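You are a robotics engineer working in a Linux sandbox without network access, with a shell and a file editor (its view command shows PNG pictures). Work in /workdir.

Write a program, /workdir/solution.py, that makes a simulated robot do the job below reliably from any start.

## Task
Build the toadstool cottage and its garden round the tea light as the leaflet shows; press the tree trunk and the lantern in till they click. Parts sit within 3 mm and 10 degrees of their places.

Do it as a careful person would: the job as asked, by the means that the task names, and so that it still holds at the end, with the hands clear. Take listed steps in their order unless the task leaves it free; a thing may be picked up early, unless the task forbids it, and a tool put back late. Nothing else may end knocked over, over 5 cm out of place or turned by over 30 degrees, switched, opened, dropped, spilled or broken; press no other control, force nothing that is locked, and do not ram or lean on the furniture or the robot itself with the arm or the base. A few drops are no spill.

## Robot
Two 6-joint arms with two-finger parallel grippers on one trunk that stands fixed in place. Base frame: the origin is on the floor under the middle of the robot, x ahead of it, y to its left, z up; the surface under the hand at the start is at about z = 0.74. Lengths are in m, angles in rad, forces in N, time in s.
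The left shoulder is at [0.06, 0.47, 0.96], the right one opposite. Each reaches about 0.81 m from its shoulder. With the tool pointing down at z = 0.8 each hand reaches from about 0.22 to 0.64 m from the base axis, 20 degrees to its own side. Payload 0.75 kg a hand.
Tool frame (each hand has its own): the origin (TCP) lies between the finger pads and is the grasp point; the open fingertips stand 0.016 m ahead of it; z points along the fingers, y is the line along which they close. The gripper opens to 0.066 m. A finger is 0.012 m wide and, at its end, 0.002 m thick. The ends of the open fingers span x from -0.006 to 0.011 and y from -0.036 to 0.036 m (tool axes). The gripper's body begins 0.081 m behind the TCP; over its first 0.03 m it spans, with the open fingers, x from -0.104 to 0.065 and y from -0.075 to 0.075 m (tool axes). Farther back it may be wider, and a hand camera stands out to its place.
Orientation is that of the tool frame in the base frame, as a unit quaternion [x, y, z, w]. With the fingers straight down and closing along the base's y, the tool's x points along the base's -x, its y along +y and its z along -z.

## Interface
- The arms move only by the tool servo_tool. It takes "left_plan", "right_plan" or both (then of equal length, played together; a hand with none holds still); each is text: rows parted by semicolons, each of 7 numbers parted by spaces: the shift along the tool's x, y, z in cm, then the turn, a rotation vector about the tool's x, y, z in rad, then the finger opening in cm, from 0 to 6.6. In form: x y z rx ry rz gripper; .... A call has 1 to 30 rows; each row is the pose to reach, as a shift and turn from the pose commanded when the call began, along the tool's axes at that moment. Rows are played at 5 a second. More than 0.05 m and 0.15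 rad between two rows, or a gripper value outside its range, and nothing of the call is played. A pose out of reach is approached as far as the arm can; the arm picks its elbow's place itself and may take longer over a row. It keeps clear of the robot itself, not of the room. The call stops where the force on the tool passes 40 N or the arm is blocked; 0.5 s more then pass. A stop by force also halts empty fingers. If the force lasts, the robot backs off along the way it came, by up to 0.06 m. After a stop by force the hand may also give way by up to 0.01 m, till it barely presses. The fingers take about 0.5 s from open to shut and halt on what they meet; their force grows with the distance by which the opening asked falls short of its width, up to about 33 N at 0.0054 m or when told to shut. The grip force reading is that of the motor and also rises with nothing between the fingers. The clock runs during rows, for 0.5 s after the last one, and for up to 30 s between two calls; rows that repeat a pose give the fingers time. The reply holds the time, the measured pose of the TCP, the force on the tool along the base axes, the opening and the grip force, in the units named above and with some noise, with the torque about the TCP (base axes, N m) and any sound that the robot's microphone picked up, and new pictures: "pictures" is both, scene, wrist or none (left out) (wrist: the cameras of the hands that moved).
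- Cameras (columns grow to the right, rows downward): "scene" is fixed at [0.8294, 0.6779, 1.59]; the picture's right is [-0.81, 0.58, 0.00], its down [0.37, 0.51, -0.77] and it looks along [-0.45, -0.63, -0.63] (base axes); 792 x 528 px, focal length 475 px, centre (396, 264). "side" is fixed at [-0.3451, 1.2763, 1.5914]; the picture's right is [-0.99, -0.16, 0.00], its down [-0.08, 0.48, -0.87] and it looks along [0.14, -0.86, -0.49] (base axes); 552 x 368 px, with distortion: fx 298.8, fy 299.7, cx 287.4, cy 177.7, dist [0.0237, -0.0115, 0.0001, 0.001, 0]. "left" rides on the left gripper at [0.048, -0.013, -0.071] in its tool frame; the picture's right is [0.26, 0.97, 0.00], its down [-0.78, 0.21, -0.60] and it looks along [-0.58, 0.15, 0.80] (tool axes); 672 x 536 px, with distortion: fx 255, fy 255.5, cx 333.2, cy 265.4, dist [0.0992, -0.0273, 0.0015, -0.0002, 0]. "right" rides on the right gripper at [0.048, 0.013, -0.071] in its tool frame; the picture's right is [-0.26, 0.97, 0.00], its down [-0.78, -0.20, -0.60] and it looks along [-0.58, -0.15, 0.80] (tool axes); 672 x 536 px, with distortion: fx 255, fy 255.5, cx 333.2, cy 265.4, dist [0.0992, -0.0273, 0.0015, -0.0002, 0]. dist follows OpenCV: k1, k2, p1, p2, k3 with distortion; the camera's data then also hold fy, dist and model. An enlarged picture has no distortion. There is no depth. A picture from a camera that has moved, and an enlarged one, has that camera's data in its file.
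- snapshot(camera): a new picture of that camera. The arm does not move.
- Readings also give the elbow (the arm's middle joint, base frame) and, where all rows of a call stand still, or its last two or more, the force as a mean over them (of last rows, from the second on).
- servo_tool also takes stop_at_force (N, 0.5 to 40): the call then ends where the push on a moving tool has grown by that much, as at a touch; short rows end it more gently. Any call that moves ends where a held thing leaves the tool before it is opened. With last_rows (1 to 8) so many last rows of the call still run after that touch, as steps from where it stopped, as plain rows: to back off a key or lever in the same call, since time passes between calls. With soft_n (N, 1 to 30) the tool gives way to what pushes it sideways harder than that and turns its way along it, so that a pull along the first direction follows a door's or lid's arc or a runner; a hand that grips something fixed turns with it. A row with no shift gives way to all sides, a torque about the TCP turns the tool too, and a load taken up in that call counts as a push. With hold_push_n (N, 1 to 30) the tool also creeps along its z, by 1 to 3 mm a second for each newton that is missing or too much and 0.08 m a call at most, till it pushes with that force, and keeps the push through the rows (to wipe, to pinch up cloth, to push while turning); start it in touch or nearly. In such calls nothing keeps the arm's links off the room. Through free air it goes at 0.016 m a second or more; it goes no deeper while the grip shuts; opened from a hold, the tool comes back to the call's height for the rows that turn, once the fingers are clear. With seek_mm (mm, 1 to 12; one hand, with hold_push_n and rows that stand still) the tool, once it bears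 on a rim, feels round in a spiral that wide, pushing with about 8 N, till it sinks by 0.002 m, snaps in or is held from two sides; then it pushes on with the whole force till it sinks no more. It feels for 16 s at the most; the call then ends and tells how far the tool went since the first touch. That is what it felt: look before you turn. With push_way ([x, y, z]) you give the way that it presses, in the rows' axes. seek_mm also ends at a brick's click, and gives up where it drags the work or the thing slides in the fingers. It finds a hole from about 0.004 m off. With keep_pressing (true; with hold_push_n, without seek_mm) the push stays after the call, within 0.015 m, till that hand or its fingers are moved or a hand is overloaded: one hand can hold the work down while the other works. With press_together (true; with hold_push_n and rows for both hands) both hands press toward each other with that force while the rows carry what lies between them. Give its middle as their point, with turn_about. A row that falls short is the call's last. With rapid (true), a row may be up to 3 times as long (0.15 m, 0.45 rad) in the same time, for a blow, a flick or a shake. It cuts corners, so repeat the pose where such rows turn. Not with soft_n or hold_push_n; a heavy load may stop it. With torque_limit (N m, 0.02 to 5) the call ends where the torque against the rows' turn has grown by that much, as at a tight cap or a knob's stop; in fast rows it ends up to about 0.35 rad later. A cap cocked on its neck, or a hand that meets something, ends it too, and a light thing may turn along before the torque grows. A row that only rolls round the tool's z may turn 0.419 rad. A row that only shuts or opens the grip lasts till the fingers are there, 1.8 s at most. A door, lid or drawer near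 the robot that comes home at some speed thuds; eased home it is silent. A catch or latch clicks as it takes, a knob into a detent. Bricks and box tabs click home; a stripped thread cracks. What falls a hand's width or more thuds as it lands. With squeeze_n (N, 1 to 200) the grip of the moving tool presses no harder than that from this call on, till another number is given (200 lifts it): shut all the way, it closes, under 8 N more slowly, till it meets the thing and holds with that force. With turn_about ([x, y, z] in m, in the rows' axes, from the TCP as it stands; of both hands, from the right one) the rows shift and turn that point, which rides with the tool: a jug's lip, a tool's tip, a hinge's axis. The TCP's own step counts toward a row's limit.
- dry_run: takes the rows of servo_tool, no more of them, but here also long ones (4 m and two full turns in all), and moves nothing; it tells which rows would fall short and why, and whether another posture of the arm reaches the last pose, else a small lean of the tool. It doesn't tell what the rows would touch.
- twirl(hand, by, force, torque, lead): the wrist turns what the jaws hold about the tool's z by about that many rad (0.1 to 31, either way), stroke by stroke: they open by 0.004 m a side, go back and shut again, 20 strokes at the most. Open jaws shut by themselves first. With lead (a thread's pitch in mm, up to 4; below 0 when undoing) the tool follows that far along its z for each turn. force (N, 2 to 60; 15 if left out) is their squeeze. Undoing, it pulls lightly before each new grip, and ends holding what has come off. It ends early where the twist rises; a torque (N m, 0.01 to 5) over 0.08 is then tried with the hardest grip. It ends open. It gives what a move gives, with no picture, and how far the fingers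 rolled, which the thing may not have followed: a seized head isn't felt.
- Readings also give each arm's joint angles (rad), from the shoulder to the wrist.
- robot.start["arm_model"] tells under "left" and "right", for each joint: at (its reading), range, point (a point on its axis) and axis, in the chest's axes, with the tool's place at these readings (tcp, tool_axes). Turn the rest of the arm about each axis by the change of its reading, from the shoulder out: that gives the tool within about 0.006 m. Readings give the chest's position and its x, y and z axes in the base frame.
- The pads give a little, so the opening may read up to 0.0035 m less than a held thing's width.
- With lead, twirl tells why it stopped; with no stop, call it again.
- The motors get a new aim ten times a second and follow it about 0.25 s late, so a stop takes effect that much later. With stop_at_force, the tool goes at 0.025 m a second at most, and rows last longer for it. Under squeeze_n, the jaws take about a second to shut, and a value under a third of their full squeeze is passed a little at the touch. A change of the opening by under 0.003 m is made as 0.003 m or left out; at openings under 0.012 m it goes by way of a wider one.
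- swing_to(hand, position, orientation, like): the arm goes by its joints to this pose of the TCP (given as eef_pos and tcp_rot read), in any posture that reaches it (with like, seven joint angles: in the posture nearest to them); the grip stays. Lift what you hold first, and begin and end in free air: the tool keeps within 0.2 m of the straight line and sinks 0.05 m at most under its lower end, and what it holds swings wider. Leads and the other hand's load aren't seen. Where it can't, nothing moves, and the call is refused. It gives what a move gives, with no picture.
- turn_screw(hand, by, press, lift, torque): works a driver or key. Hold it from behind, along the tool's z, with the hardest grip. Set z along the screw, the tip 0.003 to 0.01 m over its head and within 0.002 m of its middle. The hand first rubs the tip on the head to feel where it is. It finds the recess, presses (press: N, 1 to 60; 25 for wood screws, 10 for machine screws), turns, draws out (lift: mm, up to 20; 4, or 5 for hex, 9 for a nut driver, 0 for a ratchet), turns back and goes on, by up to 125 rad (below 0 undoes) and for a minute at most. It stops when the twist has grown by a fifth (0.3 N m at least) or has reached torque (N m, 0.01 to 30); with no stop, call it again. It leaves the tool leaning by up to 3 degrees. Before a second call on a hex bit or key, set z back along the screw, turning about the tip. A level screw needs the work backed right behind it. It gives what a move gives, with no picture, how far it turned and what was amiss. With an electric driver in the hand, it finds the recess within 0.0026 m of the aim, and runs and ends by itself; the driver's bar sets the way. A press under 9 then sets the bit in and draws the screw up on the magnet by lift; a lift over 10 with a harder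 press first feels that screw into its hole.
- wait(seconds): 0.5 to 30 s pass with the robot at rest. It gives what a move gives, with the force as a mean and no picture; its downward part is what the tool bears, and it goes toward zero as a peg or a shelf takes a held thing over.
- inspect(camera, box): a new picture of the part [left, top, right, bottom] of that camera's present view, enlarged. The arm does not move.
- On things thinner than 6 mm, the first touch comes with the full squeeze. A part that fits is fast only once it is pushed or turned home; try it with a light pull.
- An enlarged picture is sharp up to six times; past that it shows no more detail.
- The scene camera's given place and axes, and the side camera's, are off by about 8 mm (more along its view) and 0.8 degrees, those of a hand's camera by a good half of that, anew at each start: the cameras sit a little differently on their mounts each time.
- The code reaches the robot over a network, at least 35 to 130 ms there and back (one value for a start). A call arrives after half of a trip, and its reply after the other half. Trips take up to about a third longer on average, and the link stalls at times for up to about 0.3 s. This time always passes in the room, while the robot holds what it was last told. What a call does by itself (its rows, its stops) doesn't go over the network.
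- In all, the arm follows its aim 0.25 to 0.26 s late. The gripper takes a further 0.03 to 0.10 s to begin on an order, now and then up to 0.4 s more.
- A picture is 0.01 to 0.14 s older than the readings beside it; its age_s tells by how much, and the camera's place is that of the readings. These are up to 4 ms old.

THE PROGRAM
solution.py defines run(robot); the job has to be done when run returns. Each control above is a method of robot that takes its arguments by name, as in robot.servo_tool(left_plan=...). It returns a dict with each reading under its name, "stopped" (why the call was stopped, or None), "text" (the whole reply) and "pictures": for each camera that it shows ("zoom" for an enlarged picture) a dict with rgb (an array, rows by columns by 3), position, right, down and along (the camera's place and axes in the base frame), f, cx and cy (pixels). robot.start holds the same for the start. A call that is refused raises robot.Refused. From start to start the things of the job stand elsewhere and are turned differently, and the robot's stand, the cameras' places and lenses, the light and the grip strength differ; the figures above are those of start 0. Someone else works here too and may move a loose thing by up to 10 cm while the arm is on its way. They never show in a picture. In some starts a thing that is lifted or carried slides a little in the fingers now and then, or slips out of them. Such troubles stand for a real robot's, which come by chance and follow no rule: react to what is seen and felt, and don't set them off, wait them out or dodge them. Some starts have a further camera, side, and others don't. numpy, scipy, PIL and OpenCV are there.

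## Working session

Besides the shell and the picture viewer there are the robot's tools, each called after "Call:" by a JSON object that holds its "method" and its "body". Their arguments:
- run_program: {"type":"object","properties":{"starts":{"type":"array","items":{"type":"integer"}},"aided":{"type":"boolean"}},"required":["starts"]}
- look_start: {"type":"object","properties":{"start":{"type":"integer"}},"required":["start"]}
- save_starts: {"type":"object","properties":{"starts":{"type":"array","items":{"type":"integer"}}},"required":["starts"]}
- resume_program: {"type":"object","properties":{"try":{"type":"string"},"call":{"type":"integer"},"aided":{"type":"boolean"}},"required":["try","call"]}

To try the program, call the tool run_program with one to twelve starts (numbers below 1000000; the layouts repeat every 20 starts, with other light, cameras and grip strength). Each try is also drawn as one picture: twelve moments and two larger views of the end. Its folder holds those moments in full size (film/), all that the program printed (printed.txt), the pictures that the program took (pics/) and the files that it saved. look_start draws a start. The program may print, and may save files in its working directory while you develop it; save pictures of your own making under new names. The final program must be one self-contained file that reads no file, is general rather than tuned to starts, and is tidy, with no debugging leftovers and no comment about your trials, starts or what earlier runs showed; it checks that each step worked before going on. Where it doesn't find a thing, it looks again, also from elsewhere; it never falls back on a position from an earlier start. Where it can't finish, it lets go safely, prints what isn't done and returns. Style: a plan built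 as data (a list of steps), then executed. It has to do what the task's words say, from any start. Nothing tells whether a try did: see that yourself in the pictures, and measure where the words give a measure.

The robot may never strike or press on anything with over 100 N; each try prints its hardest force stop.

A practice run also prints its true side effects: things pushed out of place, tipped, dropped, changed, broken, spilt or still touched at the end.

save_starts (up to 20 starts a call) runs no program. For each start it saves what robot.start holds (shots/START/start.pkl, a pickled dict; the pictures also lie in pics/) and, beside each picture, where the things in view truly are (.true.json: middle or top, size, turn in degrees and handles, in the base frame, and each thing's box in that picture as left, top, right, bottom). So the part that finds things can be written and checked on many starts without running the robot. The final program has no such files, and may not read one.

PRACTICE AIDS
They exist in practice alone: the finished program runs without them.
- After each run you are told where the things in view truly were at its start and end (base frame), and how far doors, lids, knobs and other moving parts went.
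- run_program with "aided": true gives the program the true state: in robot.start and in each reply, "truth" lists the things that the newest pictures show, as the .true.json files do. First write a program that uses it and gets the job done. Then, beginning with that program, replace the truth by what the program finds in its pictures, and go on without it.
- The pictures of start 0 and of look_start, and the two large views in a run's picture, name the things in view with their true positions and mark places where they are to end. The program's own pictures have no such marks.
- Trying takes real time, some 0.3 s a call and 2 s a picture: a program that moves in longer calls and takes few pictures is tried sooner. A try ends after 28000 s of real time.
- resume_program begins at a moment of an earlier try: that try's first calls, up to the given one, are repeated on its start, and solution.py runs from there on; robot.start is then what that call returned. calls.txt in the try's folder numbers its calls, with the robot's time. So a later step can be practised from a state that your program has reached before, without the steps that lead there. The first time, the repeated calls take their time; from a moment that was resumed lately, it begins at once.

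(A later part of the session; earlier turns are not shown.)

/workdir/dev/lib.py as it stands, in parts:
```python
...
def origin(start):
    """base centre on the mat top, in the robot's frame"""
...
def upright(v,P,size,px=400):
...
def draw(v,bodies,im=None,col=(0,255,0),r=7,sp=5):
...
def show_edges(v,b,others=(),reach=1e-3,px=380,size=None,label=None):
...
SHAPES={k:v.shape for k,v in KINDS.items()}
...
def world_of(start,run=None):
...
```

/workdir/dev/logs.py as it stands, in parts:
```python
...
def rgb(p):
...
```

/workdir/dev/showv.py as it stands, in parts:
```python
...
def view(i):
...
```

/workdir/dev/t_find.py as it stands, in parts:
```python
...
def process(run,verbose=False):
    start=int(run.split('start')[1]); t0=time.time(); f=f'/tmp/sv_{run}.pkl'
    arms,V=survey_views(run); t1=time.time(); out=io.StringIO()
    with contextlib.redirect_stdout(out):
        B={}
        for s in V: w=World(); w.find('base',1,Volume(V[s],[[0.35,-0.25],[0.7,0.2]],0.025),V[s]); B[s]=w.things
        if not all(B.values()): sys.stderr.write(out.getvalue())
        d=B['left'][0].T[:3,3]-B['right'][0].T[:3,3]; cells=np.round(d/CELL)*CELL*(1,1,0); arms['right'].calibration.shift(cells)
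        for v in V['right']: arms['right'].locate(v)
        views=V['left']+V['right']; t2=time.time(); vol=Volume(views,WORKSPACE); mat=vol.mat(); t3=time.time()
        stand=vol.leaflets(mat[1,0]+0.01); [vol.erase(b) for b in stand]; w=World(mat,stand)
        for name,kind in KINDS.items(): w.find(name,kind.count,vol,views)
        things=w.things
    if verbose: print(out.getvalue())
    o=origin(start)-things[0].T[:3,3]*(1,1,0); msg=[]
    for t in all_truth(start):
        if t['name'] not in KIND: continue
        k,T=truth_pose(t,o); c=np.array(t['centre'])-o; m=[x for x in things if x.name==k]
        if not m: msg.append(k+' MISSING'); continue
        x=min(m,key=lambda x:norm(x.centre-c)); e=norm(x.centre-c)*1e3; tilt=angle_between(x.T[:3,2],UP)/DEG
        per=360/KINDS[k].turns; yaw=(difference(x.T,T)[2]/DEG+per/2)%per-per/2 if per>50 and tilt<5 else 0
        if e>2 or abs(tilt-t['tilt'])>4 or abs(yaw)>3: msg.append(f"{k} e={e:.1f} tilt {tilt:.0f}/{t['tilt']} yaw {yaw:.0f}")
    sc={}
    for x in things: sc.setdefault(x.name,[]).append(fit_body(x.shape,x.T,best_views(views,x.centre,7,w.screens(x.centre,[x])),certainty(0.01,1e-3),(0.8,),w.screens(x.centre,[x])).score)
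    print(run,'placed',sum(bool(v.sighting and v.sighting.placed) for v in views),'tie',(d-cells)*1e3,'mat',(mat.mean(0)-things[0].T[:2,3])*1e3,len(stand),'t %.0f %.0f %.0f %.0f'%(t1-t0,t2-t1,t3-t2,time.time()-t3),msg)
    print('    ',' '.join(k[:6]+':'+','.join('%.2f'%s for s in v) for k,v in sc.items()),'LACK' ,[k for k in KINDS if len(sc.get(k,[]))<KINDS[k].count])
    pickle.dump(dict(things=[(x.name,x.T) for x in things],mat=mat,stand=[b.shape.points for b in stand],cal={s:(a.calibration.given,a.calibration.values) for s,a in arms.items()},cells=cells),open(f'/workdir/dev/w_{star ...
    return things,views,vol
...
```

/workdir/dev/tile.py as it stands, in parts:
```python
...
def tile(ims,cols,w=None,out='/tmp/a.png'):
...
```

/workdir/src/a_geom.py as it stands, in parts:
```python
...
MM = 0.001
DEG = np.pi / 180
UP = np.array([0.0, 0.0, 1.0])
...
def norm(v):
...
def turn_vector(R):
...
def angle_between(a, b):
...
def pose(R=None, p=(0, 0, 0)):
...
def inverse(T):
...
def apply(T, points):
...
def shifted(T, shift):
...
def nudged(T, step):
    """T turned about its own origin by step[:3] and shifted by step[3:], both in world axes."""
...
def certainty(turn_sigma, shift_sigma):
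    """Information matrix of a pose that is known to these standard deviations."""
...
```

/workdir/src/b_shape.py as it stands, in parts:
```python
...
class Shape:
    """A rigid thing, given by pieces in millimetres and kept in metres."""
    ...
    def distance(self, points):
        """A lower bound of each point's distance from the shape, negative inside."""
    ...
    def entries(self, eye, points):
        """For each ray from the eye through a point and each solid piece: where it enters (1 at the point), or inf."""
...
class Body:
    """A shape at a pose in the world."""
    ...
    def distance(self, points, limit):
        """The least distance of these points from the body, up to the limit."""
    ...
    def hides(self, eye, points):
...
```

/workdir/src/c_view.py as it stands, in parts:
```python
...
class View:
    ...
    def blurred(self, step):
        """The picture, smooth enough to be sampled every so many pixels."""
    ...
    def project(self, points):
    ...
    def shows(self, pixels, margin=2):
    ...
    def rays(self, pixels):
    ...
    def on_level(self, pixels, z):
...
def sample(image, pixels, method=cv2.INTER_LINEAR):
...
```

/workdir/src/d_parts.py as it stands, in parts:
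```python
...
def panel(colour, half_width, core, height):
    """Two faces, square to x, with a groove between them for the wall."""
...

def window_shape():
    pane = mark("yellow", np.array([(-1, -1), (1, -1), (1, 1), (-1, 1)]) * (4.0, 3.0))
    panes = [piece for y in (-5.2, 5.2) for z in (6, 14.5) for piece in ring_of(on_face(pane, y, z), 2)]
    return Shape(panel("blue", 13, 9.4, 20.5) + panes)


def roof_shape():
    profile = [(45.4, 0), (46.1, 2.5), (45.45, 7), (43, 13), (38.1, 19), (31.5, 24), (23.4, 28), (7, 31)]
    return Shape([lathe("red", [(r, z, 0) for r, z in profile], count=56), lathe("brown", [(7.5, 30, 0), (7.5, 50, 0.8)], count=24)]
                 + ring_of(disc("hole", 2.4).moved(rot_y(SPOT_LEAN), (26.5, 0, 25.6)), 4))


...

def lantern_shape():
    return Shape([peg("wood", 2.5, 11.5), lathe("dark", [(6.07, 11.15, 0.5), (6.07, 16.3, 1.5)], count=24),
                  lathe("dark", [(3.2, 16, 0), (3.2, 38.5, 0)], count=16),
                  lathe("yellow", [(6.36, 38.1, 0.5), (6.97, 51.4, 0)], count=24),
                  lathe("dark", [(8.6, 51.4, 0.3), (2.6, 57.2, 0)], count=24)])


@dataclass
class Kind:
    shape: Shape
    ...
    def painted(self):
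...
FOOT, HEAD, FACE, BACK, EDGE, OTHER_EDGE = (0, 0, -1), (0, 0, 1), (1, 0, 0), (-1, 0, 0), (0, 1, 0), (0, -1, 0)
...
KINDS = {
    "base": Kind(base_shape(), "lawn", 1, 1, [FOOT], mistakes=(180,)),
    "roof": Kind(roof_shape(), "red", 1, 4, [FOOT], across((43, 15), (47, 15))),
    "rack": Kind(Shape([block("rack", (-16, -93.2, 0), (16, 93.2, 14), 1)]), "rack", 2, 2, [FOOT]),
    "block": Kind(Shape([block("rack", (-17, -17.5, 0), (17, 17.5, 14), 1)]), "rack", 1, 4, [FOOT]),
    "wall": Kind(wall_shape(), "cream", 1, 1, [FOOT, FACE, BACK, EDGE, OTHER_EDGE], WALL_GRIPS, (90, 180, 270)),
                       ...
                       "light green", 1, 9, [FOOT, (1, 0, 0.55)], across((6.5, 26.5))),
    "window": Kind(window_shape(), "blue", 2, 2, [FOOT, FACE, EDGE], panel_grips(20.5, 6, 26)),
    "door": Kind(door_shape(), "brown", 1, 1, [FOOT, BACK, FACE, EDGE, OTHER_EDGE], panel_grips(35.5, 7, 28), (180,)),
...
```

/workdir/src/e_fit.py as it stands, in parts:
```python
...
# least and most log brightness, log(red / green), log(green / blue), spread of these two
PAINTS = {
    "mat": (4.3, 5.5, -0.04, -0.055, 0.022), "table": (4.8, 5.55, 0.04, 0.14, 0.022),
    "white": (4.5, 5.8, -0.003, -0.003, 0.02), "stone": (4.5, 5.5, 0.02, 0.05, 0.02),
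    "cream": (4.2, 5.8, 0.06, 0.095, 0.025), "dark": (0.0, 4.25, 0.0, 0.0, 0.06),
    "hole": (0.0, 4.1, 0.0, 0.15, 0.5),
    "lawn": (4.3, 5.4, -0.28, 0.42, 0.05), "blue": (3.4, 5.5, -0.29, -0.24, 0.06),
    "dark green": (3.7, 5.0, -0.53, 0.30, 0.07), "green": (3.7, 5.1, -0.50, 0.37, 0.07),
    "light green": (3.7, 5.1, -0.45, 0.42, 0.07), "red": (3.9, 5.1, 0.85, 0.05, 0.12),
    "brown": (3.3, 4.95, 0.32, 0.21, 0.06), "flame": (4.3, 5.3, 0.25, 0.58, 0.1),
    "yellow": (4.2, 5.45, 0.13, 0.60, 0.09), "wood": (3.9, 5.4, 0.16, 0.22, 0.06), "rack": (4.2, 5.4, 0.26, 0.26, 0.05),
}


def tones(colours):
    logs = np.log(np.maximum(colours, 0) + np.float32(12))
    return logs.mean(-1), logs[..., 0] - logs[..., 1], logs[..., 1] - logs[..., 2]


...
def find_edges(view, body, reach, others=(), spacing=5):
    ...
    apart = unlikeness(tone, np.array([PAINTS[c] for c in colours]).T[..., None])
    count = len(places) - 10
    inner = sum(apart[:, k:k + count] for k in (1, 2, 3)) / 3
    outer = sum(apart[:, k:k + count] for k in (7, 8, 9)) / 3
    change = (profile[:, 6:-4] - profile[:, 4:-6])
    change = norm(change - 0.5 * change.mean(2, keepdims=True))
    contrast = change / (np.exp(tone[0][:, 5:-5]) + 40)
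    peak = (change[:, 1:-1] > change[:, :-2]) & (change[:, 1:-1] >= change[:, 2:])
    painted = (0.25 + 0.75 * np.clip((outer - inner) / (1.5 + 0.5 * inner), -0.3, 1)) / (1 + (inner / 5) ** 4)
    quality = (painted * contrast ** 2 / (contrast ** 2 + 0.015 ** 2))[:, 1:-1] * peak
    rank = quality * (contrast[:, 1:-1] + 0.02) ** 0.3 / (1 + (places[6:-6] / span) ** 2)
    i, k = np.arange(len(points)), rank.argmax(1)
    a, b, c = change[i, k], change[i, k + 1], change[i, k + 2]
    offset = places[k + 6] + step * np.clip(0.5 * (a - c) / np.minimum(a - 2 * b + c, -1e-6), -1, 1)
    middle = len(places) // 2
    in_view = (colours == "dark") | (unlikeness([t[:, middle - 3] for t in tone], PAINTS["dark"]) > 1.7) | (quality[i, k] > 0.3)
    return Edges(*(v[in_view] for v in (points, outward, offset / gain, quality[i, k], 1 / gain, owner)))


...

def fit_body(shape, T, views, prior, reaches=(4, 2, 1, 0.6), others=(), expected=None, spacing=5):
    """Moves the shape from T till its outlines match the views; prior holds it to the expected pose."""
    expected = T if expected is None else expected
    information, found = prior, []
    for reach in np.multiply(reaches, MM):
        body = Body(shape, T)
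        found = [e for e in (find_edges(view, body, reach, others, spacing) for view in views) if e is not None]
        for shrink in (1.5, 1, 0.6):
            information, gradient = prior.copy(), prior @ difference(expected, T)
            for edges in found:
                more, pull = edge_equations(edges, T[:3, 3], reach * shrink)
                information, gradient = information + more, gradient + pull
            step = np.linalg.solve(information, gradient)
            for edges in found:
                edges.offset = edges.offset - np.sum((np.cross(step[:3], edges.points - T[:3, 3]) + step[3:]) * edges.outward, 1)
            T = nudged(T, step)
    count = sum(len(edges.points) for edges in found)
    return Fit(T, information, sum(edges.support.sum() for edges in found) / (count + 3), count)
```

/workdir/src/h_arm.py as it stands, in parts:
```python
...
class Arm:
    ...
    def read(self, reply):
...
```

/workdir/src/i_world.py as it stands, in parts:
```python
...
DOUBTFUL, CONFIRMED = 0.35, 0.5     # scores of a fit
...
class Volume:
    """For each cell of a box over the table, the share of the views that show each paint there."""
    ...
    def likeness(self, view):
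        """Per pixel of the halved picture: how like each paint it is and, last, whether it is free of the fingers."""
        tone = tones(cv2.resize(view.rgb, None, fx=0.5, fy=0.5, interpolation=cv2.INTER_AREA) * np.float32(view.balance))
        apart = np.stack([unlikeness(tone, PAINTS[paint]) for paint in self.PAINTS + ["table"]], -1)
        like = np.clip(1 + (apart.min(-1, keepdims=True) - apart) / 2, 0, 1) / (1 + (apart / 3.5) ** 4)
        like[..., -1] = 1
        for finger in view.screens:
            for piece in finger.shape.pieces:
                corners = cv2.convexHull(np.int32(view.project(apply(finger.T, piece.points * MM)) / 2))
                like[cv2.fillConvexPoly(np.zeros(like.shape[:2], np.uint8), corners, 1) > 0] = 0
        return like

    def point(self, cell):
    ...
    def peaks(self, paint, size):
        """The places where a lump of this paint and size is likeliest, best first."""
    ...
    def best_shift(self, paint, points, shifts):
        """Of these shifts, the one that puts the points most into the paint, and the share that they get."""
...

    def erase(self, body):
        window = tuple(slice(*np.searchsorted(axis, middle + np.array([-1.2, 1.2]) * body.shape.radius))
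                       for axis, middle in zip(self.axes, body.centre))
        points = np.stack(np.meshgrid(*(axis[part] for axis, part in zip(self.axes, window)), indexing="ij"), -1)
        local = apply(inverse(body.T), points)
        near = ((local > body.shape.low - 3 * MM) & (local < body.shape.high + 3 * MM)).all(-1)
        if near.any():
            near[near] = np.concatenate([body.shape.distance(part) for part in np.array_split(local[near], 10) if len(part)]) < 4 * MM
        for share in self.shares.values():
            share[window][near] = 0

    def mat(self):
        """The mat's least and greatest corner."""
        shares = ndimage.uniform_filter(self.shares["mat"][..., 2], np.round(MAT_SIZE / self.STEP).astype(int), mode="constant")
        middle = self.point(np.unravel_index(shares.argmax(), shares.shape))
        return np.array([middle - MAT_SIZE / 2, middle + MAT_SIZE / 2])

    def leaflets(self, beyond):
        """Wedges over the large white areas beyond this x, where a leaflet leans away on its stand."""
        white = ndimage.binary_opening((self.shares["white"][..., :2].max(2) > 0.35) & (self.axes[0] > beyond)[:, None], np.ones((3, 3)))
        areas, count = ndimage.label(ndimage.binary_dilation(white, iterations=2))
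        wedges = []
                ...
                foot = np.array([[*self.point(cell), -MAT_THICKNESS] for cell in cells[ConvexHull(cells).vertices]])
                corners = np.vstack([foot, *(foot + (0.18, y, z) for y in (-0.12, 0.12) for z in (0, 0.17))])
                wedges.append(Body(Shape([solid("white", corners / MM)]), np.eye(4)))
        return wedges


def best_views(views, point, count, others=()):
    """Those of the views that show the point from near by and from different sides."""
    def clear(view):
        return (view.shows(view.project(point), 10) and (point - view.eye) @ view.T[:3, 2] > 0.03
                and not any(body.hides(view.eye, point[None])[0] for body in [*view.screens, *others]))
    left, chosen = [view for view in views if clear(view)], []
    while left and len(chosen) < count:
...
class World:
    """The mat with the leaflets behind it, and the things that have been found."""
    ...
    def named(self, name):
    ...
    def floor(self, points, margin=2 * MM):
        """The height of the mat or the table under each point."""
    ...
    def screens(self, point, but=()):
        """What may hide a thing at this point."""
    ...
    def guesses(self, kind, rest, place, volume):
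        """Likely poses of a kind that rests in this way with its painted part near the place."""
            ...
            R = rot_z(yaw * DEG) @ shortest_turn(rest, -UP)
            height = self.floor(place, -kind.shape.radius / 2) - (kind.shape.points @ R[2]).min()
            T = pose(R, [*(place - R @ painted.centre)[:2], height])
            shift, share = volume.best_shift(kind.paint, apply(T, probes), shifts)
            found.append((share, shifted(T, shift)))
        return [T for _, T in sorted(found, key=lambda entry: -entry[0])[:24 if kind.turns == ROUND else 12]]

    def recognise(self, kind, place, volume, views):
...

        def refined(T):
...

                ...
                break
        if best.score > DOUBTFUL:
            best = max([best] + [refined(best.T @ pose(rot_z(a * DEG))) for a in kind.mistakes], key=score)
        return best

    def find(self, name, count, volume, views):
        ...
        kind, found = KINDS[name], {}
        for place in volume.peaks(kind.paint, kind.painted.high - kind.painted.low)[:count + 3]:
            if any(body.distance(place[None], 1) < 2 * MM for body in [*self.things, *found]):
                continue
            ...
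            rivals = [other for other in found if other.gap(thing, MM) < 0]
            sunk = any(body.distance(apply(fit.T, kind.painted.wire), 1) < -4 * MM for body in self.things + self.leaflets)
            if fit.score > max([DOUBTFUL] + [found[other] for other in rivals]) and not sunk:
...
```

View /tmp/a.png

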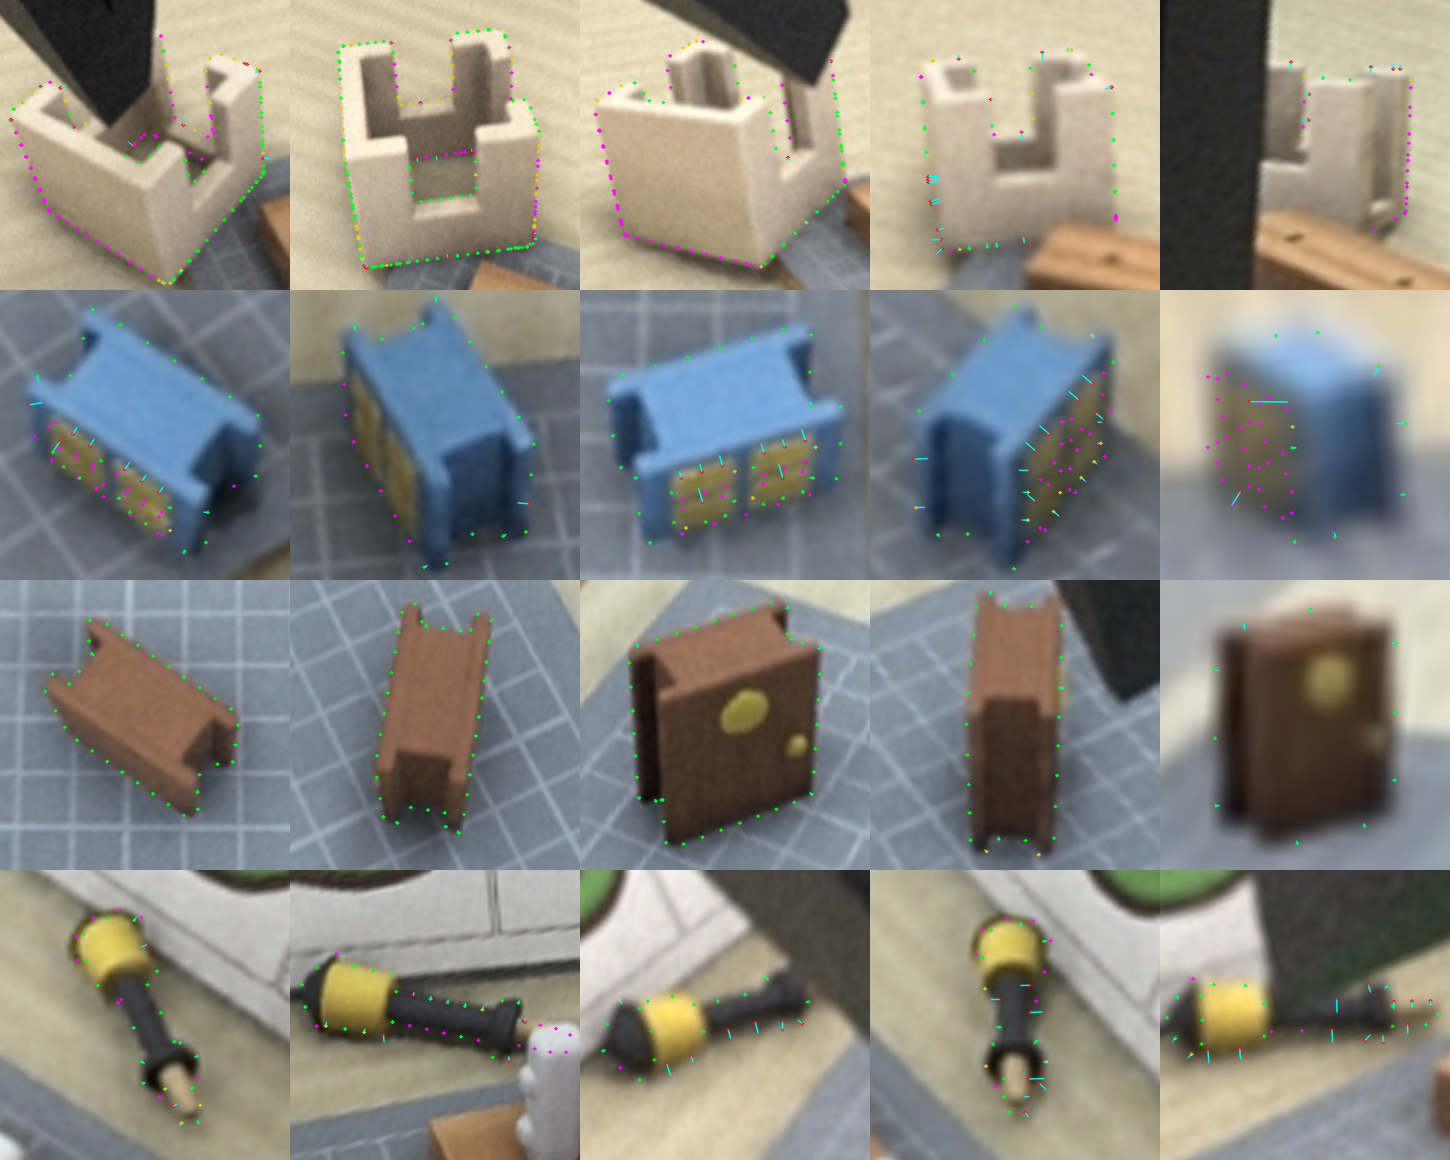

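```bash
cd /workdir && python - <<'E'
s=open('src/d_parts.py').read()
a=s.index('def window_shape'); b=s.index('def roof_shape')
s=s[:a]+s[b:]
s=s.replace('Kind(window_shape(),','Kind(Shape(panel("blue", 13, 9.4, 20.5)),')
a=s.index('def lantern_shape'); b=s.index('@dataclass\nclass Kind')
s=s[:a]+s[a:b].replace('"dark"','"iron"')+s[b:]
open('src/d_parts.py','w').write(s)
s=open('src/e_fit.py').read()
s=s.replace('"cream": (4.2, 5.8, 0.06, 0.095, 0.025),','"cream": (4.0, 5.8, 0.062, 0.1, 0.032),').replace('"hole": (0.0, 4.1, 0.0, 0.15, 0.5),','"hole": (0.0, 4.1, 0.0, 0.15, 0.5), "iron": (0.0, 4.5, 0.0, 0.0, 0.07),')
s=s.replace("(0.25 + 0.75 * np.clip((outer - inner) / (1.5 + 0.5 * inner), -0.3, 1))","(0.5 + 0.5 * np.clip((outer - inner) / (1.0 + 0.5 * inner), -0.9, 1))")
s=s.replace('(colours == "dark") | (unl','np.isin(colours, ("dark", "iron", "hole")) | (unl')
s=s.replace('''def fit_body(''','''def evidence(fit):
    return (fit.score - 0.3) * fit.count


def fit_body(''')
open('src/e_fit.py','w').write(s)
s=open('src/i_world.py').read()
s=s.replace("for a in kind.mistakes], key=score)","for a in kind.mistakes], key=evidence)")
s=s.replace('[..., :2].max(2) > 0.35)','[..., :7].max(2) > 0.45)')
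s=s.replace('''corners = np.vstack([foot, *(foot + (0.18, y, z) for y in (-0.12, 0.12) for z in (0, 0.17))])''','''corners = np.vstack([foot, foot + 0.02 * UP, *(foot + (0.18, y, z) for y in (-0.12, 0.12) for z in (0, 0.18))])''')
s=s.replace('''            shift, share = volume.best_shift(kind.paint, apply(T, probes), shifts)
''','''            shift, _ = volume.best_shift(kind.paint, apply(T, probes), shifts)
            shift, share = volume.best_shift(kind.paint, apply(T, probes), shift + shifts[::len(rises)] / 4)
''')
s=s.replace('''            if any(body.distance(place[None], 1) < 2 * MM for''','''            place[2] = max(place[2], self.floor(place) + 0.35 * size.min())
            if any(body.distance(place[None], 1) < 2 * MM for''')
s=s.replace('''        for place in volume.peaks(kind.paint, kind.painted.high - kind.painted.low)[:count + 3]:''','''        size = kind.painted.high - kind.painted.low
        for place in volume.peaks(kind.paint, size)[:count + 3]:''')
open('src/i_world.py','w').write(s)
E
dev/par dev/t_find.py q 012_start{1,2,4,5,6,8,12,15}
```

```text
012_start1 placed 23 tie [-0.2  -1.16 -0.19] mat [-50.88  -1.03] 1 t 8 3 3 11 ['spot e=0.5 tilt 5/0 yaw 0']
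     base:0.65 roof:0.87 rack:0.81,0.84 block:0.67 wall:0.81 tea li:0.81 large :0.92 medium:0.69 small :0.86 window:0.71,0.65 door:0.84 lanter:0.69 trunk:0.70 fence:0.76,0.73 spot:0.73,0.72,0.67,0.63 LACK []
012_start4 placed 24 tie [-0.05 -0.27  0.13] mat [-50.91   0.07] 1 t 7 2 3 12 []
     base:0.73 roof:0.89 rack:0.82,0.83 block:0.58 wall:0.54 tea li:0.76 large :0.90 medium:0.78 small :0.88 window:0.68,0.60 door:0.82 lanter:0.66 trunk:0.78 fence:0.71,0.70 spot:0.79,0.74,0.68,0.66 LACK []
012_start6 placed 24 tie [ 0.04 -0.33  0.03] mat [-48.88  -1.  ] 1 t 7 2 3 11 []
     base:0.68 roof:0.90 rack:0.74 block:0.58 wall:0.74 tea li:0.69 large :0.91 medium:0.77 small :0.82 window:0.70,0.69 door:0.78 lanter:0.62 trunk:0.67 fence:0.59,0.55 spot:0.71,0.71,0.69,0.60 LACK ['rack']
012_start12 placed 24 tie [ 0.   -0.4   0.04] mat [-50.87   0.98] 1 t 6 2 3 24 []
     base:0.69 roof:0.84 rack:0.84 block:0.57 wall:0.49 tea li:0.73 large :0.90 medium:0.81 small :0.78 window:0.64,0.64 door:0.83 trunk:0.71 fence:0.60,0.57 spot:0.78,0.65,0.67,0.61 LACK ['rack', 'lantern']
012_start2 placed 24 tie [ 0.04 -0.37 -0.03] mat [-49.91  -1.  ] 1 t 8 3 3 18 []
     base:0.65 roof:0.80 rack:0.83 block:0.60 wall:0.74 tea li:0.63 large :0.87 medium:0.75 small :0.82 window:0.70,0.69 door:0.83 lanter:0.60 trunk:0.65 fence:0.48,0.45 spot:0.71,0.60,0.59,0.54 LACK ['rack']
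012_start5 placed 24 tie [ 0.02 -0.33  0.04] mat [-50.88   0.99] 1 t 8 2 3 13 []
     base:0.68 roof:0.88 rack:0.73 block:0.55 wall:0.77 tea li:0.77 large :0.89 medium:0.84 small :0.80 window:0.66,0.69 door:0.84 lanter:0.56 trunk:0.70 fence:0.61,0.52 spot:0.77,0.75,0.71,0.62 LACK ['rack']
012_start8 placed 24 tie [-0.02 -1.04 -0.08] mat [-48.89   0.98] 1 t 7 2 3 8 ['spot e=3.8 tilt 24/20 yaw 0']
     base:0.63 roof:0.85 rack:0.90,0.00 block:0.56 wall:0.87 tea li:0.79 large :0.86 medium:0.79 small :0.88 window:0.73,0.70 door:0.92 lanter:0.70 trunk:0.74 fence:0.76,0.73 spot:0.80,0.77,0.74,0.69 LACK []
012_start15 placed 24 tie [ 0.   -0.37 -0.02] mat [-49.88  -0.05] 1 t 7 2 3 20 ['wall MISSING']
     base:0.71 roof:0.88 rack:0.82,0.92 block:0.61 tea li:0.80 large :0.83 medium:0.87 small :0.84 window:0.77,0.67 door:0.91 lanter:0.58 trunk:0.80 fence:0.75,0.70 spot:0.83,0.79,0.77,0.77 LACK ['wall']
```

```bash
cd /workdir && cat > /tmp/t.py <<'E'
from lib import *
ims=[]
for s in (12,15,8):
    W,views=world_of(s,f'012_start{s}'); base=W.named('base')[0].T
    if s==12:
        x=Body(SHAPES['rack'],shifted(base,[0.07,-0.2275,0])); oth=W.screens(x.centre)
        for v in best_views(views,x.centre,3,oth): ims.append(show_edges(v,x,oth,px=360))
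        v=best_views(views,np.array([0.674,-0.127,0]),1)[0]; ims.append(draw(upright(v,[0.674,-0.11,0],0.2,360),W.leaflets,sp=2))
    if s==15:
        c=np.array([0.658,0.27,0.021])+base[:3,3]*(1,1,0)-origin(s)*(1,1,0)
        for v in best_views(views,c,3): ims.append(upright(v,c,0.12,360).rgb[:,:,::-1])
        vol=Volume(views,[c[:2]-0.09,c[:2]+0.09]); ims.append(cv2.resize(cv2.applyColorMap(np.uint8(255*vol.shares['cream'][...,12:16].mean(2)[::-1,::-1]),cv2.COLORMAP_VIRIDIS),(360,360)))
    if s==8:
        x=max(W.named('spot'),key=lambda x:angle_between(x.T[:3,2],UP)); oth=W.screens(x.centre,[x])
        for v in best_views(views,x.centre,4,oth): ims.append(show_edges(v,x,oth,px=360,size=0.04))
        print([(t.T[:3,3]*1e3) for t in W.named('rack')])
tile(ims,4)
E
dev/py /tmp/t.py
```

```text
[array([550.46, 229.01,   0.09]), array([ 550.48, -217.13,   -0.29])]
```

View /tmp/a.png

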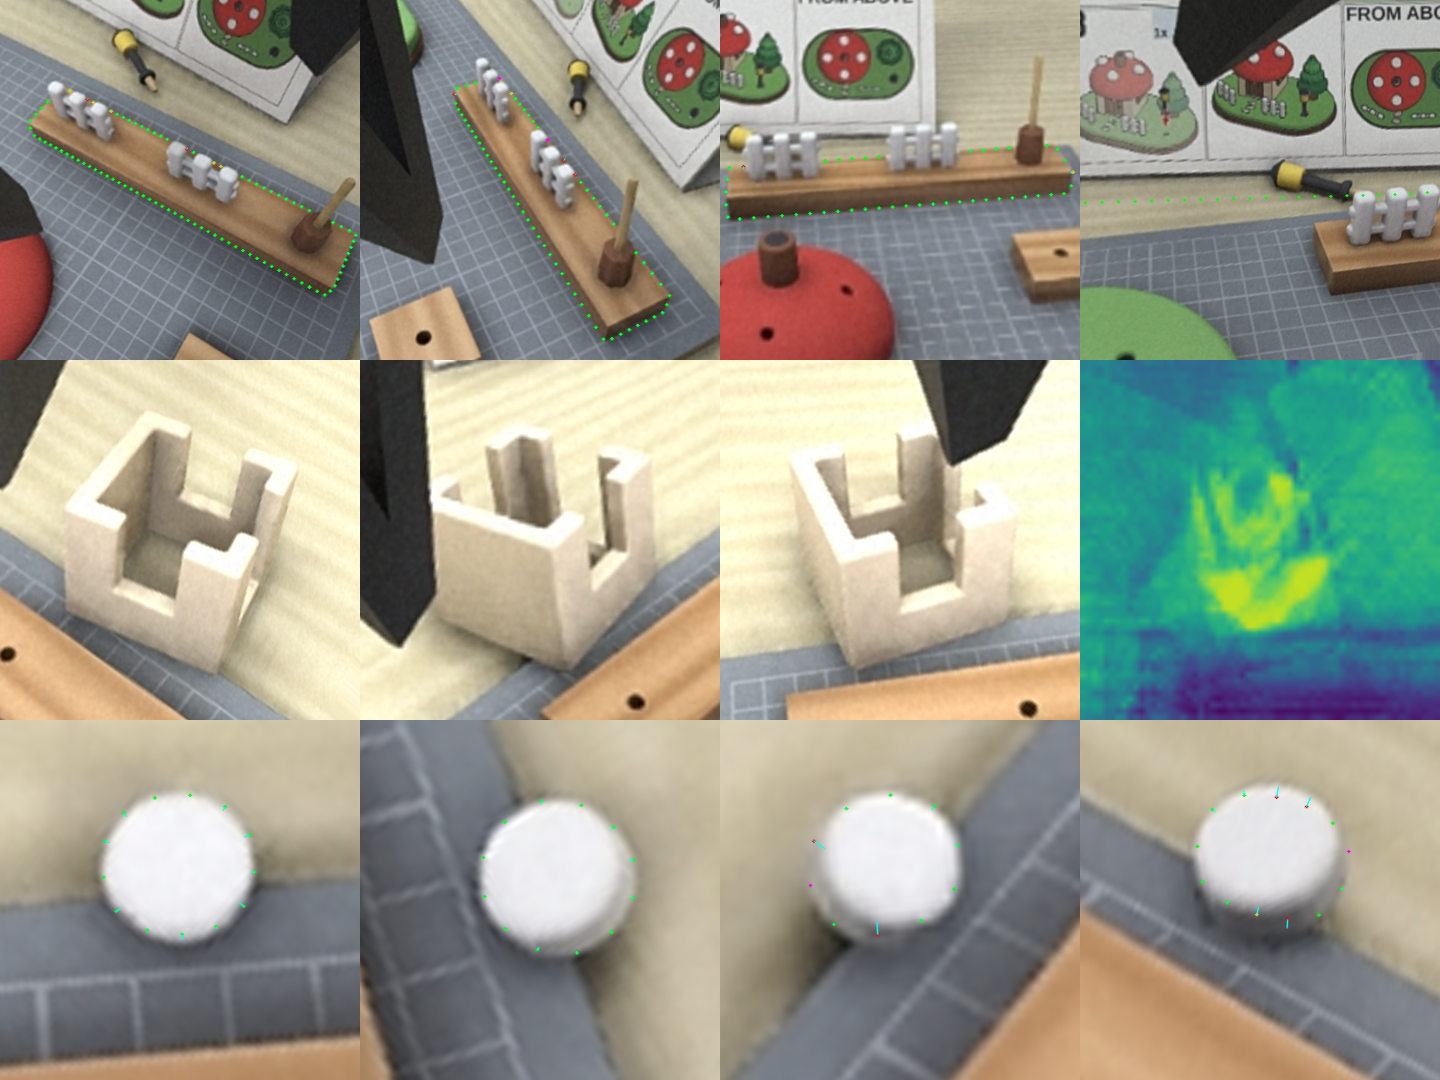

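```bash
cd /workdir && cat > /tmp/t.py <<'E'
from lib import *
acc={}
for s in (1,2,4,5,6,8,12,15):
    W,views=world_of(s,f'012_start{s}'); loc={}
    for v in views:
        uv=np.stack(np.meshgrid(np.arange(4,668,4),np.arange(4,532,4)),-1).reshape(-1,2).astype(float); rays=v.rays(uv); P=v.eye+rays*0.6
        col=sample(v.blurred(1.4),uv[None])[0]*v.balance; best=np.full(len(uv),9.); lab=np.full(len(uv),'',object)
        G=v.on_level(uv,-0.009); t=(G[:,0]>W.mat[0,0]+0.02)&(G[:,0]<W.mat[1,0]+0.03)&(abs(G[:,1]-W.mat[:,1].mean())<0.46)&(W.floor(G,0.03)<0)&(rays[:,2]<-0.3); lab[t]='table'
        for b in W.things+v.screens:
            d=b.centre-v.eye; near=norm(np.cross(rays,d))<b.shape.radius
            if not near.any(): continue
            e=b.shape.entries(apply(inverse(b.T),v.eye),apply(inverse(b.T),P[near])); i=np.nonzero(near)[0]; k=e.min(1)<best[i]; best[i[k]]=e.min(1)[k]; lab[i[k]]=b.shape.colours[b.shape.solids[e.argmin(1)[k]]]
        L=lab.reshape(132,-1)
        for c in set(lab)-{''}:
            m=ndimage.binary_erosion(L==c).ravel()
            if m.any(): loc.setdefault(c,[]).append(np.c_[tones(col[m])])
    for c in loc: acc.setdefault(c,[]).append(np.vstack(loc[c]))
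    print(s,[ (c,np.round(np.median(acc[c][-1],0),3).tolist()) for c in('table','cream') if c in loc])
np.set_printoptions(precision=3)
for c,a in acc.items():
    a=np.vstack(a); print(c,len(a),*np.percentile(a,[3,25,50,75,97],axis=0).T)
E
dev/py /tmp/t.py
```

```text
1 [('table', [5.34, 0.038, 0.139]), ('cream', [4.91, 0.069, 0.129])]
2 [('table', [5.301, 0.043, 0.146]), ('cream', [5.011, 0.069, 0.126])]
4 [('table', [5.31, 0.041, 0.14]), ('cream', [5.164, 0.078, 0.124])]
5 [('table', [5.288, 0.038, 0.141]), ('cream', [4.879, 0.07, 0.115])]
6 [('table', [5.304, 0.043, 0.145]), ('cream', [4.944, 0.074, 0.127])]
8 [('table', [5.31, 0.036, 0.137]), ('cream', [4.945, 0.066, 0.111])]
12 [('table', [5.271, 0.039, 0.14]), ('cream', [5.091, 0.081, 0.123])]
15 [('table', [5.26, 0.034, 0.137])]
blue 4142 [4.126 4.57  4.885 5.185 5.305] [-0.332 -0.302 -0.289 -0.105  0.111] [-0.298 -0.246 -0.227 -0.028  0.545]
dark 1233096 [3.374 3.732 3.892 4.092 5.38 ] [-0.033 -0.003  0.011  0.028  0.07 ] [-0.047 -0.004  0.021  0.047  0.13 ]
table 156433 [5.009 5.213 5.3   5.359 5.455] [0.005 0.034 0.039 0.044 0.053] [0.11  0.131 0.141 0.15  0.165]
light green 2390 [4.394 4.592 4.686 4.767 4.886] [-0.476 -0.458 -0.449 -0.439 -0.418] [0.381 0.405 0.418 0.429 0.447]
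rack 42425 [4.311 4.878 5.043 5.142 5.259] [0.176 0.201 0.215 0.232 0.259] [0.215 0.25  0.269 0.29  0.329]
dark green 7751 [4.129 4.533 4.614 4.677 4.761] [-0.555 -0.536 -0.525 -0.511 -0.468] [0.266 0.29  0.298 0.306 0.323]
white 9256 [4.672 5.069 5.309 5.493 5.566] [-0.019 -0.007  0.002  0.018  0.054] [-0.021 -0.009 -0.     0.011  0.037]
stone 5746 [4.663 5.107 5.237 5.327 5.412] [-0.008  0.016  0.02   0.025  0.035] [0.036 0.044 0.048 0.053 0.086]
lawn 64428 [4.711 5.039 5.1   5.154 5.239] [-0.298 -0.287 -0.284 -0.28  -0.259] [0.387 0.417 0.423 0.43  0.448]
cream 13371 [4.355 4.797 4.967 5.165 5.5  ] [0.021 0.059 0.072 0.085 0.107] [0.07  0.106 0.121 0.142 0.173]
yellow 378 [4.609 5.009 5.128 5.218 5.298] [0.069 0.104 0.118 0.129 0.145] [0.6   0.646 0.673 0.685 0.72 ]
brown 7205 [3.784 4.105 4.246 4.517 4.841] [0.053 0.243 0.292 0.316 0.419] [-0.042  0.159  0.198  0.22   0.32 ]
iron 276 [3.843 4.15  4.287 4.389 4.495] [-0.028 -0.013 -0.007 -0.001  0.011] [-0.097 -0.081 -0.074 -0.065 -0.043]
red 33835 [4.329 4.619 4.743 4.832 4.937] [0.796 0.828 0.844 0.857 0.882] [0.031 0.048 0.055 0.064 0.079]
green 2093 [4.13  4.589 4.742 4.817 4.906] [-0.544 -0.518 -0.505 -0.49  -0.461] [0.328 0.353 0.365 0.377 0.396]
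flame 69 [4.585 4.793 4.906 4.999 5.078] [0.255 0.268 0.276 0.282 0.306] [0.549 0.627 0.657 0.684 0.707]
wood 56 [4.7   4.791 4.852 5.035 5.257] [0.114 0.127 0.157 0.167 0.256] [0.225 0.262 0.302 0.318 0.335]
```

```bash
cd /workdir && python - <<'E'
s=open('src/e_fit.py').read()
a=s.index('PAINTS = {'); b=s.index('def tones')
s=s[:a]+'''PAINTS = {
    "mat": (4.3, 5.5, -0.04, -0.055, 0.022), "table": (4.8, 5.55, 0.039, 0.141, 0.016),
    "white": (4.5, 5.8, 0.0, 0.0, 0.02), "stone": (4.5, 5.5, 0.02, 0.05, 0.02), "cream": (4.0, 5.8, 0.074, 0.115, 0.03),
    "dark": (0.0, 4.25, 0.0, 0.0, 0.06), "hole": (0.0, 4.1, 0.0, 0.15, 0.5), "iron": (0.0, 4.5, -0.005, -0.06, 0.06),
    "lawn": (4.3, 5.4, -0.284, 0.42, 0.05), "dark green": (3.7, 5.0, -0.525, 0.298, 0.06),
    "green": (3.7, 5.1, -0.505, 0.365, 0.06), "light green": (3.7, 5.1, -0.45, 0.418, 0.06),
    "blue": (3.4, 5.5, -0.295, -0.235, 0.06), "red": (3.9, 5.1, 0.845, 0.055, 0.12),
    "flame": (4.3, 5.3, 0.27, 0.63, 0.09), "yellow": (4.2, 5.45, 0.12, 0.63, 0.09),
    "brown": (3.3, 4.95, 0.3, 0.2, 0.06), "wood": (3.9, 5.4, 0.16, 0.26, 0.06), "rack": (4.2, 5.4, 0.215, 0.27, 0.05),
}


'''+s[b:]
open('src/e_fit.py','w').write(s)
s=open('src/i_world.py').read()
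s=s.replace('''        like[..., -1] = 1
''','''        like[..., :-1] *= np.clip(0.3 + (apart[..., -1:] - apart[..., :-1]) / 1.5, 0, 1)
        like[..., -1] = 1
''')
s=s.replace('[..., :7].max(2) > 0.45)','[..., 0] > 0.4)').replace("np.vstack([foot, foot + 0.02 * UP, *(","np.vstack([foot, *(")
a=s.index('    def erase(self, body)'); b=s.index('    def mat(self)')
s=s[:a]+'''    def erase(self, body, margin=4 * MM, rest=0.0):
        """Fades the paints in and round a body that accounts for them."""
        corners = apply(body.T, body.shape.points)
        window = tuple(slice(*np.searchsorted(axis, (low - margin, high + margin)))
                       for axis, low, high in zip(self.axes, corners.min(0), corners.max(0)))
        points = np.stack(np.meshgrid(*(axis[part] for axis, part in zip(self.axes, window)), indexing="ij"), -1)
        near = np.array([body.shape.distance(layer.reshape(-1, 3)) < margin for layer in apply(inverse(body.T), points)], bool)
        for share in self.shares.values():
            share[window][near.reshape(points.shape[:3])] *= rest

'''+s[b:]
s=s.replace('''    def clear(view):
        return (view.shows(view.project(point), 10) and (point - view.eye) @ view.T[:3, 2] > 0.03
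                and not any(body.hides(view.eye, point[None])[0] for body in [*view.screens, *others]))
''','''    probes = point + np.array([(0, 0, 0), (1, 0, 1), (-1, 0, 1), (0, 1, 1), (0, -1, 1)]) * 6 * MM

    def clear(view):
        return (view.shows(view.project(point), 10) and (point - view.eye) @ view.T[:3, 2] > 0.03
                and np.any([body.hides(view.eye, probes) for body in [*view.screens, *others]], axis=0).mean() < 0.5)
''')
s=s.replace("< -4 * MM for body in self.things + self.leaflets)","< -4 * MM for body in self.things)")
open('src/i_world.py','w').write(s)
s=open('dev/t_find.py').read()
s=s.replace("[vol.erase(b) for b in stand]","[(vol.erase(b,0),vol.erase(b,0.04,0.5)) for b in stand]")
open('dev/t_find.py','w').write(s)
E
dev/par dev/t_find.py q 012_start{1,2,4,5,6,8,12,15}
```

```text
012_start1 placed 23 tie [-0.19 -1.17 -0.19] mat [-50.89  -1.03] 1 t 7 3 3 10 []
     base:0.65 roof:0.87 rack:0.82,0.80 block:0.66 wall:0.80 tea li:0.79 large :0.91 medium:0.69 small :0.85 window:0.71,0.65 door:0.84 lanter:0.68 trunk:0.76 fence:0.76,0.74 spot:0.72,0.71,0.73,0.60 LACK []
012_start4 placed 24 tie [-0.06 -0.28  0.13] mat [-50.91   0.07] 1 t 7 2 3 11 []
     base:0.73 roof:0.89 rack:0.81,0.91 block:0.58 wall:0.55 tea li:0.77 large :0.89 medium:0.77 small :0.87 window:0.68,0.60 door:0.83 lanter:0.67 trunk:0.78 fence:0.71,0.71 spot:0.82,0.73,0.66,0.67 LACK []
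012_start6 placed 24 tie [ 0.05 -0.36  0.02] mat [-48.88  -1.  ] 1 t 7 2 3 11 []
     base:0.68 roof:0.90 rack:0.78 block:0.59 wall:0.74 tea li:0.68 large :0.90 medium:0.77 small :0.82 window:0.70,0.69 door:0.76 lanter:0.63 trunk:0.69 fence:0.60,0.56 spot:0.72,0.70,0.69,0.61 LACK ['rack']
012_start12 placed 24 tie [ 0.   -0.42  0.03] mat [-50.87   0.98] 1 t 6 2 3 18 ['wall e=5.0 tilt 10/10 yaw 0']
     base:0.69 roof:0.84 rack:0.84 block:0.59 wall:0.37 tea li:0.72 large :0.89 medium:0.80 small :0.77 window:0.64,0.65 door:0.84 lanter:0.49 trunk:0.72 fence:0.60,0.58 spot:0.77,0.66,0.67,0.60 LACK ['rack']
012_start2 placed 24 tie [ 0.02 -0.46  0.01] mat [-49.92  -1.01] 0 t 7 2 3 16 []
     base:0.65 roof:0.80 rack:0.83 block:0.61 wall:0.74 tea li:0.62 large :0.86 medium:0.74 small :0.80 window:0.70,0.69 door:0.84 lanter:0.60 trunk:0.67 fence:0.49,0.45 spot:0.71,0.59,0.57,0.53 LACK ['rack']
012_start5 placed 24 tie [ 0.03 -0.35  0.03] mat [-50.88   0.99] 1 t 7 2 3 11 []
     base:0.69 roof:0.88 rack:0.74 block:0.59 wall:0.76 tea li:0.75 large :0.89 medium:0.83 small :0.80 window:0.72,0.65 door:0.84 lanter:0.55 trunk:0.72 fence:0.61,0.52 spot:0.76,0.75,0.69,0.60 LACK ['rack']
012_start8 placed 24 tie [-0.   -1.06 -0.05] mat [-48.89   0.97] 1 t 7 2 3 8 ['spot e=3.6 tilt 21/20 yaw 0']
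     base:0.64 roof:0.85 rack:0.91,0.87 block:0.56 wall:0.86 tea li:0.78 large :0.86 medium:0.78 small :0.87 window:0.73,0.71 door:0.93 lanter:0.69 trunk:0.77 fence:0.77,0.73 spot:0.80,0.76,0.74,0.66 LACK []
012_start15 placed 24 tie [-0.   -0.39 -0.02] mat [-49.88  -0.05] 1 t 6 2 3 14 ['wall e=6.1 tilt 9/10 yaw 0']
     base:0.71 roof:0.87 rack:0.82,0.93 block:0.59 wall:0.37 tea li:0.79 large :0.83 medium:0.86 small :0.83 window:0.77,0.67 door:0.92 lanter:0.56 trunk:0.81 fence:0.76,0.70 spot:0.82,0.77,0.77,0.75 LACK []
```

```bash
cd /workdir && cat > /tmp/t.py <<'E'
from lib import *
W,views=world_of(6,'012_start6'); W.things=W.things[:3]; vol=Volume(views,WORKSPACE)
k=KINDS['rack']; P=vol.peaks('rack',k.painted.high-k.painted.low)[:3]; print(np.array(P)*1e3,W.things[0].T[:3,3]*1e3+[70,-227.5,0])
for T in W.guesses(k,FOOT,P[1],vol)[:3]:
    vs=best_views(views,P[1],7); f=fit_body(k.shape,T,vs[:4],certainty(12*DEG,6e-3),(7,4,2),spacing=12); print(T[:3,3]*1e3,turn_vector(T[:3,:3])/DEG,f.T[:3,3]*1e3,turn_vector(f.T[:3,:3])/DEG,f.score,[round(norm(v.eye-P[1]),2) for v in vs])
E
dev/py /tmp/t.py
```

```text
[[ 611.  215.    6.]
 [ 605. -226.    6.]
 [ 278. -415.   30.]] [ 609.88 -227.5     0.07]
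[ 593.  -224.5   -9. ] [0. 0. 0.] [ 595.6  -227.99   -8.42] [  0.04 -17.37  -1.65] 0.2066081921000264 [np.float64(0.22), np.float64(0.28), np.float64(0.26), np.float64(0.24), np.float64(0.4), np.float64(0.36), np.float64(0.41)]
[ 627.5 -220.    -9. ] [  0.   0. 165.] [ 626.24 -218.99   -9.51] [  7.66   0.21 166.12] 0.14359617988675558 [np.float64(0.22), np.float64(0.28), np.float64(0.26), np.float64(0.24), np.float64(0.4), np.float64(0.36), np.float64(0.41)]
[ 599. -223.   -9.] [ 0.  0. 15.] [ 601.05 -223.2   -12.05] [-6.53 11.12  9.98] 0.15121385986656477 [np.float64(0.22), np.float64(0.28), np.float64(0.26), np.float64(0.24), np.float64(0.4), np.float64(0.36), np.float64(0.41)]
```

```bash
cd /workdir && python - <<'E'
s=open('src/i_world.py').read()
s=s.replace("self.floor(place, -kind.shape.radius / 2)","self.floor(place, -8 * MM)")
s=s.replace('''        if best.score > DOUBTFUL:
''','''        if 0.6 * DOUBTFUL < best.score < 0.62:
            for step in np.random.default_rng(0).normal(size=(12, 6)) * np.repeat([0.12, 3 * MM + 0.03 * shape.radius], 3):
                best = max(best, refined(nudged(best.T @ pose(p=shape.centre), step) @ pose(p=-shape.centre)), key=score)
        if best.score > DOUBTFUL:
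''')
open('src/i_world.py','w').write(s)
s=open('dev/t_find.py').read()
s=s.replace("w=World(mat,stand)","w=World(mat,stand); vol.erase(w.slab,-MM)")
open('dev/t_find.py','w').write(s)
E
dev/par dev/t_find.py q 012_start{1,2,4,5,6,8,12,15} | cut -c1-220
```

```text
012_start1 placed 23 tie [-0.19 -1.18 -0.2 ] mat [-50.89  -1.03] 1 t 6 3 3 9 []
     base:0.65 roof:0.87 rack:0.85,0.83 block:0.66 wall:0.80 tea li:0.79 large :0.91 medium:0.68 small :0.86 window:0.71,0.65 door:0.84 lanter:0.68 trunk:0.76 fence:0.76,0.74 spot:0.72,0.71,0.73,0.61 LACK []
012_start4 placed 24 tie [-0.06 -0.28  0.13] mat [-50.91   0.07] 1 t 6 2 3 15 []
     base:0.73 roof:0.89 rack:0.81,0.44 block:0.64 wall:0.55 tea li:0.77 large :0.89 medium:0.77 small :0.88 window:0.68,0.60 door:0.83 lanter:0.68 trunk:0.72 fence:0.56,0.53 spot:0.82,0.73,0.66,0.67 LACK []
012_start6 placed 24 tie [ 0.06 -0.44 -0.01] mat [-48.88  -1.  ] 1 t 6 3 3 13 []
     base:0.68 roof:0.90 rack:0.74 block:0.59 wall:0.75 tea li:0.68 large :0.90 medium:0.77 small :0.82 window:0.70,0.69 door:0.76 lanter:0.63 trunk:0.69 fence:0.61,0.56 spot:0.72,0.70,0.69,0.61 LACK ['rack']
012_start12 placed 24 tie [ 0.01 -0.43  0.03] mat [-50.87   0.98] 1 t 6 2 3 19 []
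     base:0.69 roof:0.84 rack:0.83 block:0.61 wall:0.50 tea li:0.72 large :0.89 medium:0.80 small :0.77 window:0.64,0.65 door:0.84 lanter:0.48 trunk:0.72 fence:0.60,0.58 spot:0.76,0.66,0.67,0.61 LACK ['rack']
012_start2 placed 24 tie [ 0.02 -0.46  0.01] mat [-49.91  -1.01] 0 t 6 3 3 19 []
     base:0.65 roof:0.80 rack:0.83 block:0.62 wall:0.74 tea li:0.62 large :0.86 medium:0.74 small :0.80 window:0.70,0.69 door:0.84 lanter:0.62 trunk:0.67 fence:0.49,0.46 spot:0.71,0.59,0.54,0.58 LACK ['rack']
012_start5 placed 24 tie [ 0.03 -0.35  0.03] mat [-50.88   0.99] 1 t 6 3 3 14 []
     base:0.69 roof:0.88 rack:0.78,0.38 block:0.59 wall:0.76 tea li:0.75 large :0.89 medium:0.83 small :0.80 window:0.72,0.65 door:0.84 lanter:0.55 trunk:0.72 fence:0.61,0.53 spot:0.76,0.75,0.69,0.61 LACK []
012_start8 placed 24 tie [-0.   -1.06 -0.05] mat [-48.89   0.98] 1 t 6 2 3 12 ['spot e=3.6 tilt 21/20 yaw 0']
     base:0.64 roof:0.85 rack:0.91,0.42 block:0.56 wall:0.85 tea li:0.78 large :0.86 medium:0.78 small :0.87 window:0.73,0.71 door:0.93 lanter:0.69 trunk:0.71 fence:0.62,0.61 spot:0.80,0.76,0.74,0.66 LACK []
012_start15 placed 24 tie [ 0.   -0.36 -0.02] mat [-49.88  -0.05] 1 t 6 3 3 20 ['wall e=3.7 tilt 9/10 yaw 0']
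     base:0.71 roof:0.87 rack:0.83 block:0.59 wall:0.40 tea li:0.79 large :0.83 medium:0.86 small :0.83 window:0.77,0.67 door:0.92 lanter:0.55 trunk:0.75 fence:0.62,0.59 spot:0.82,0.77,0.77,0.75 LACK ['rack']
```

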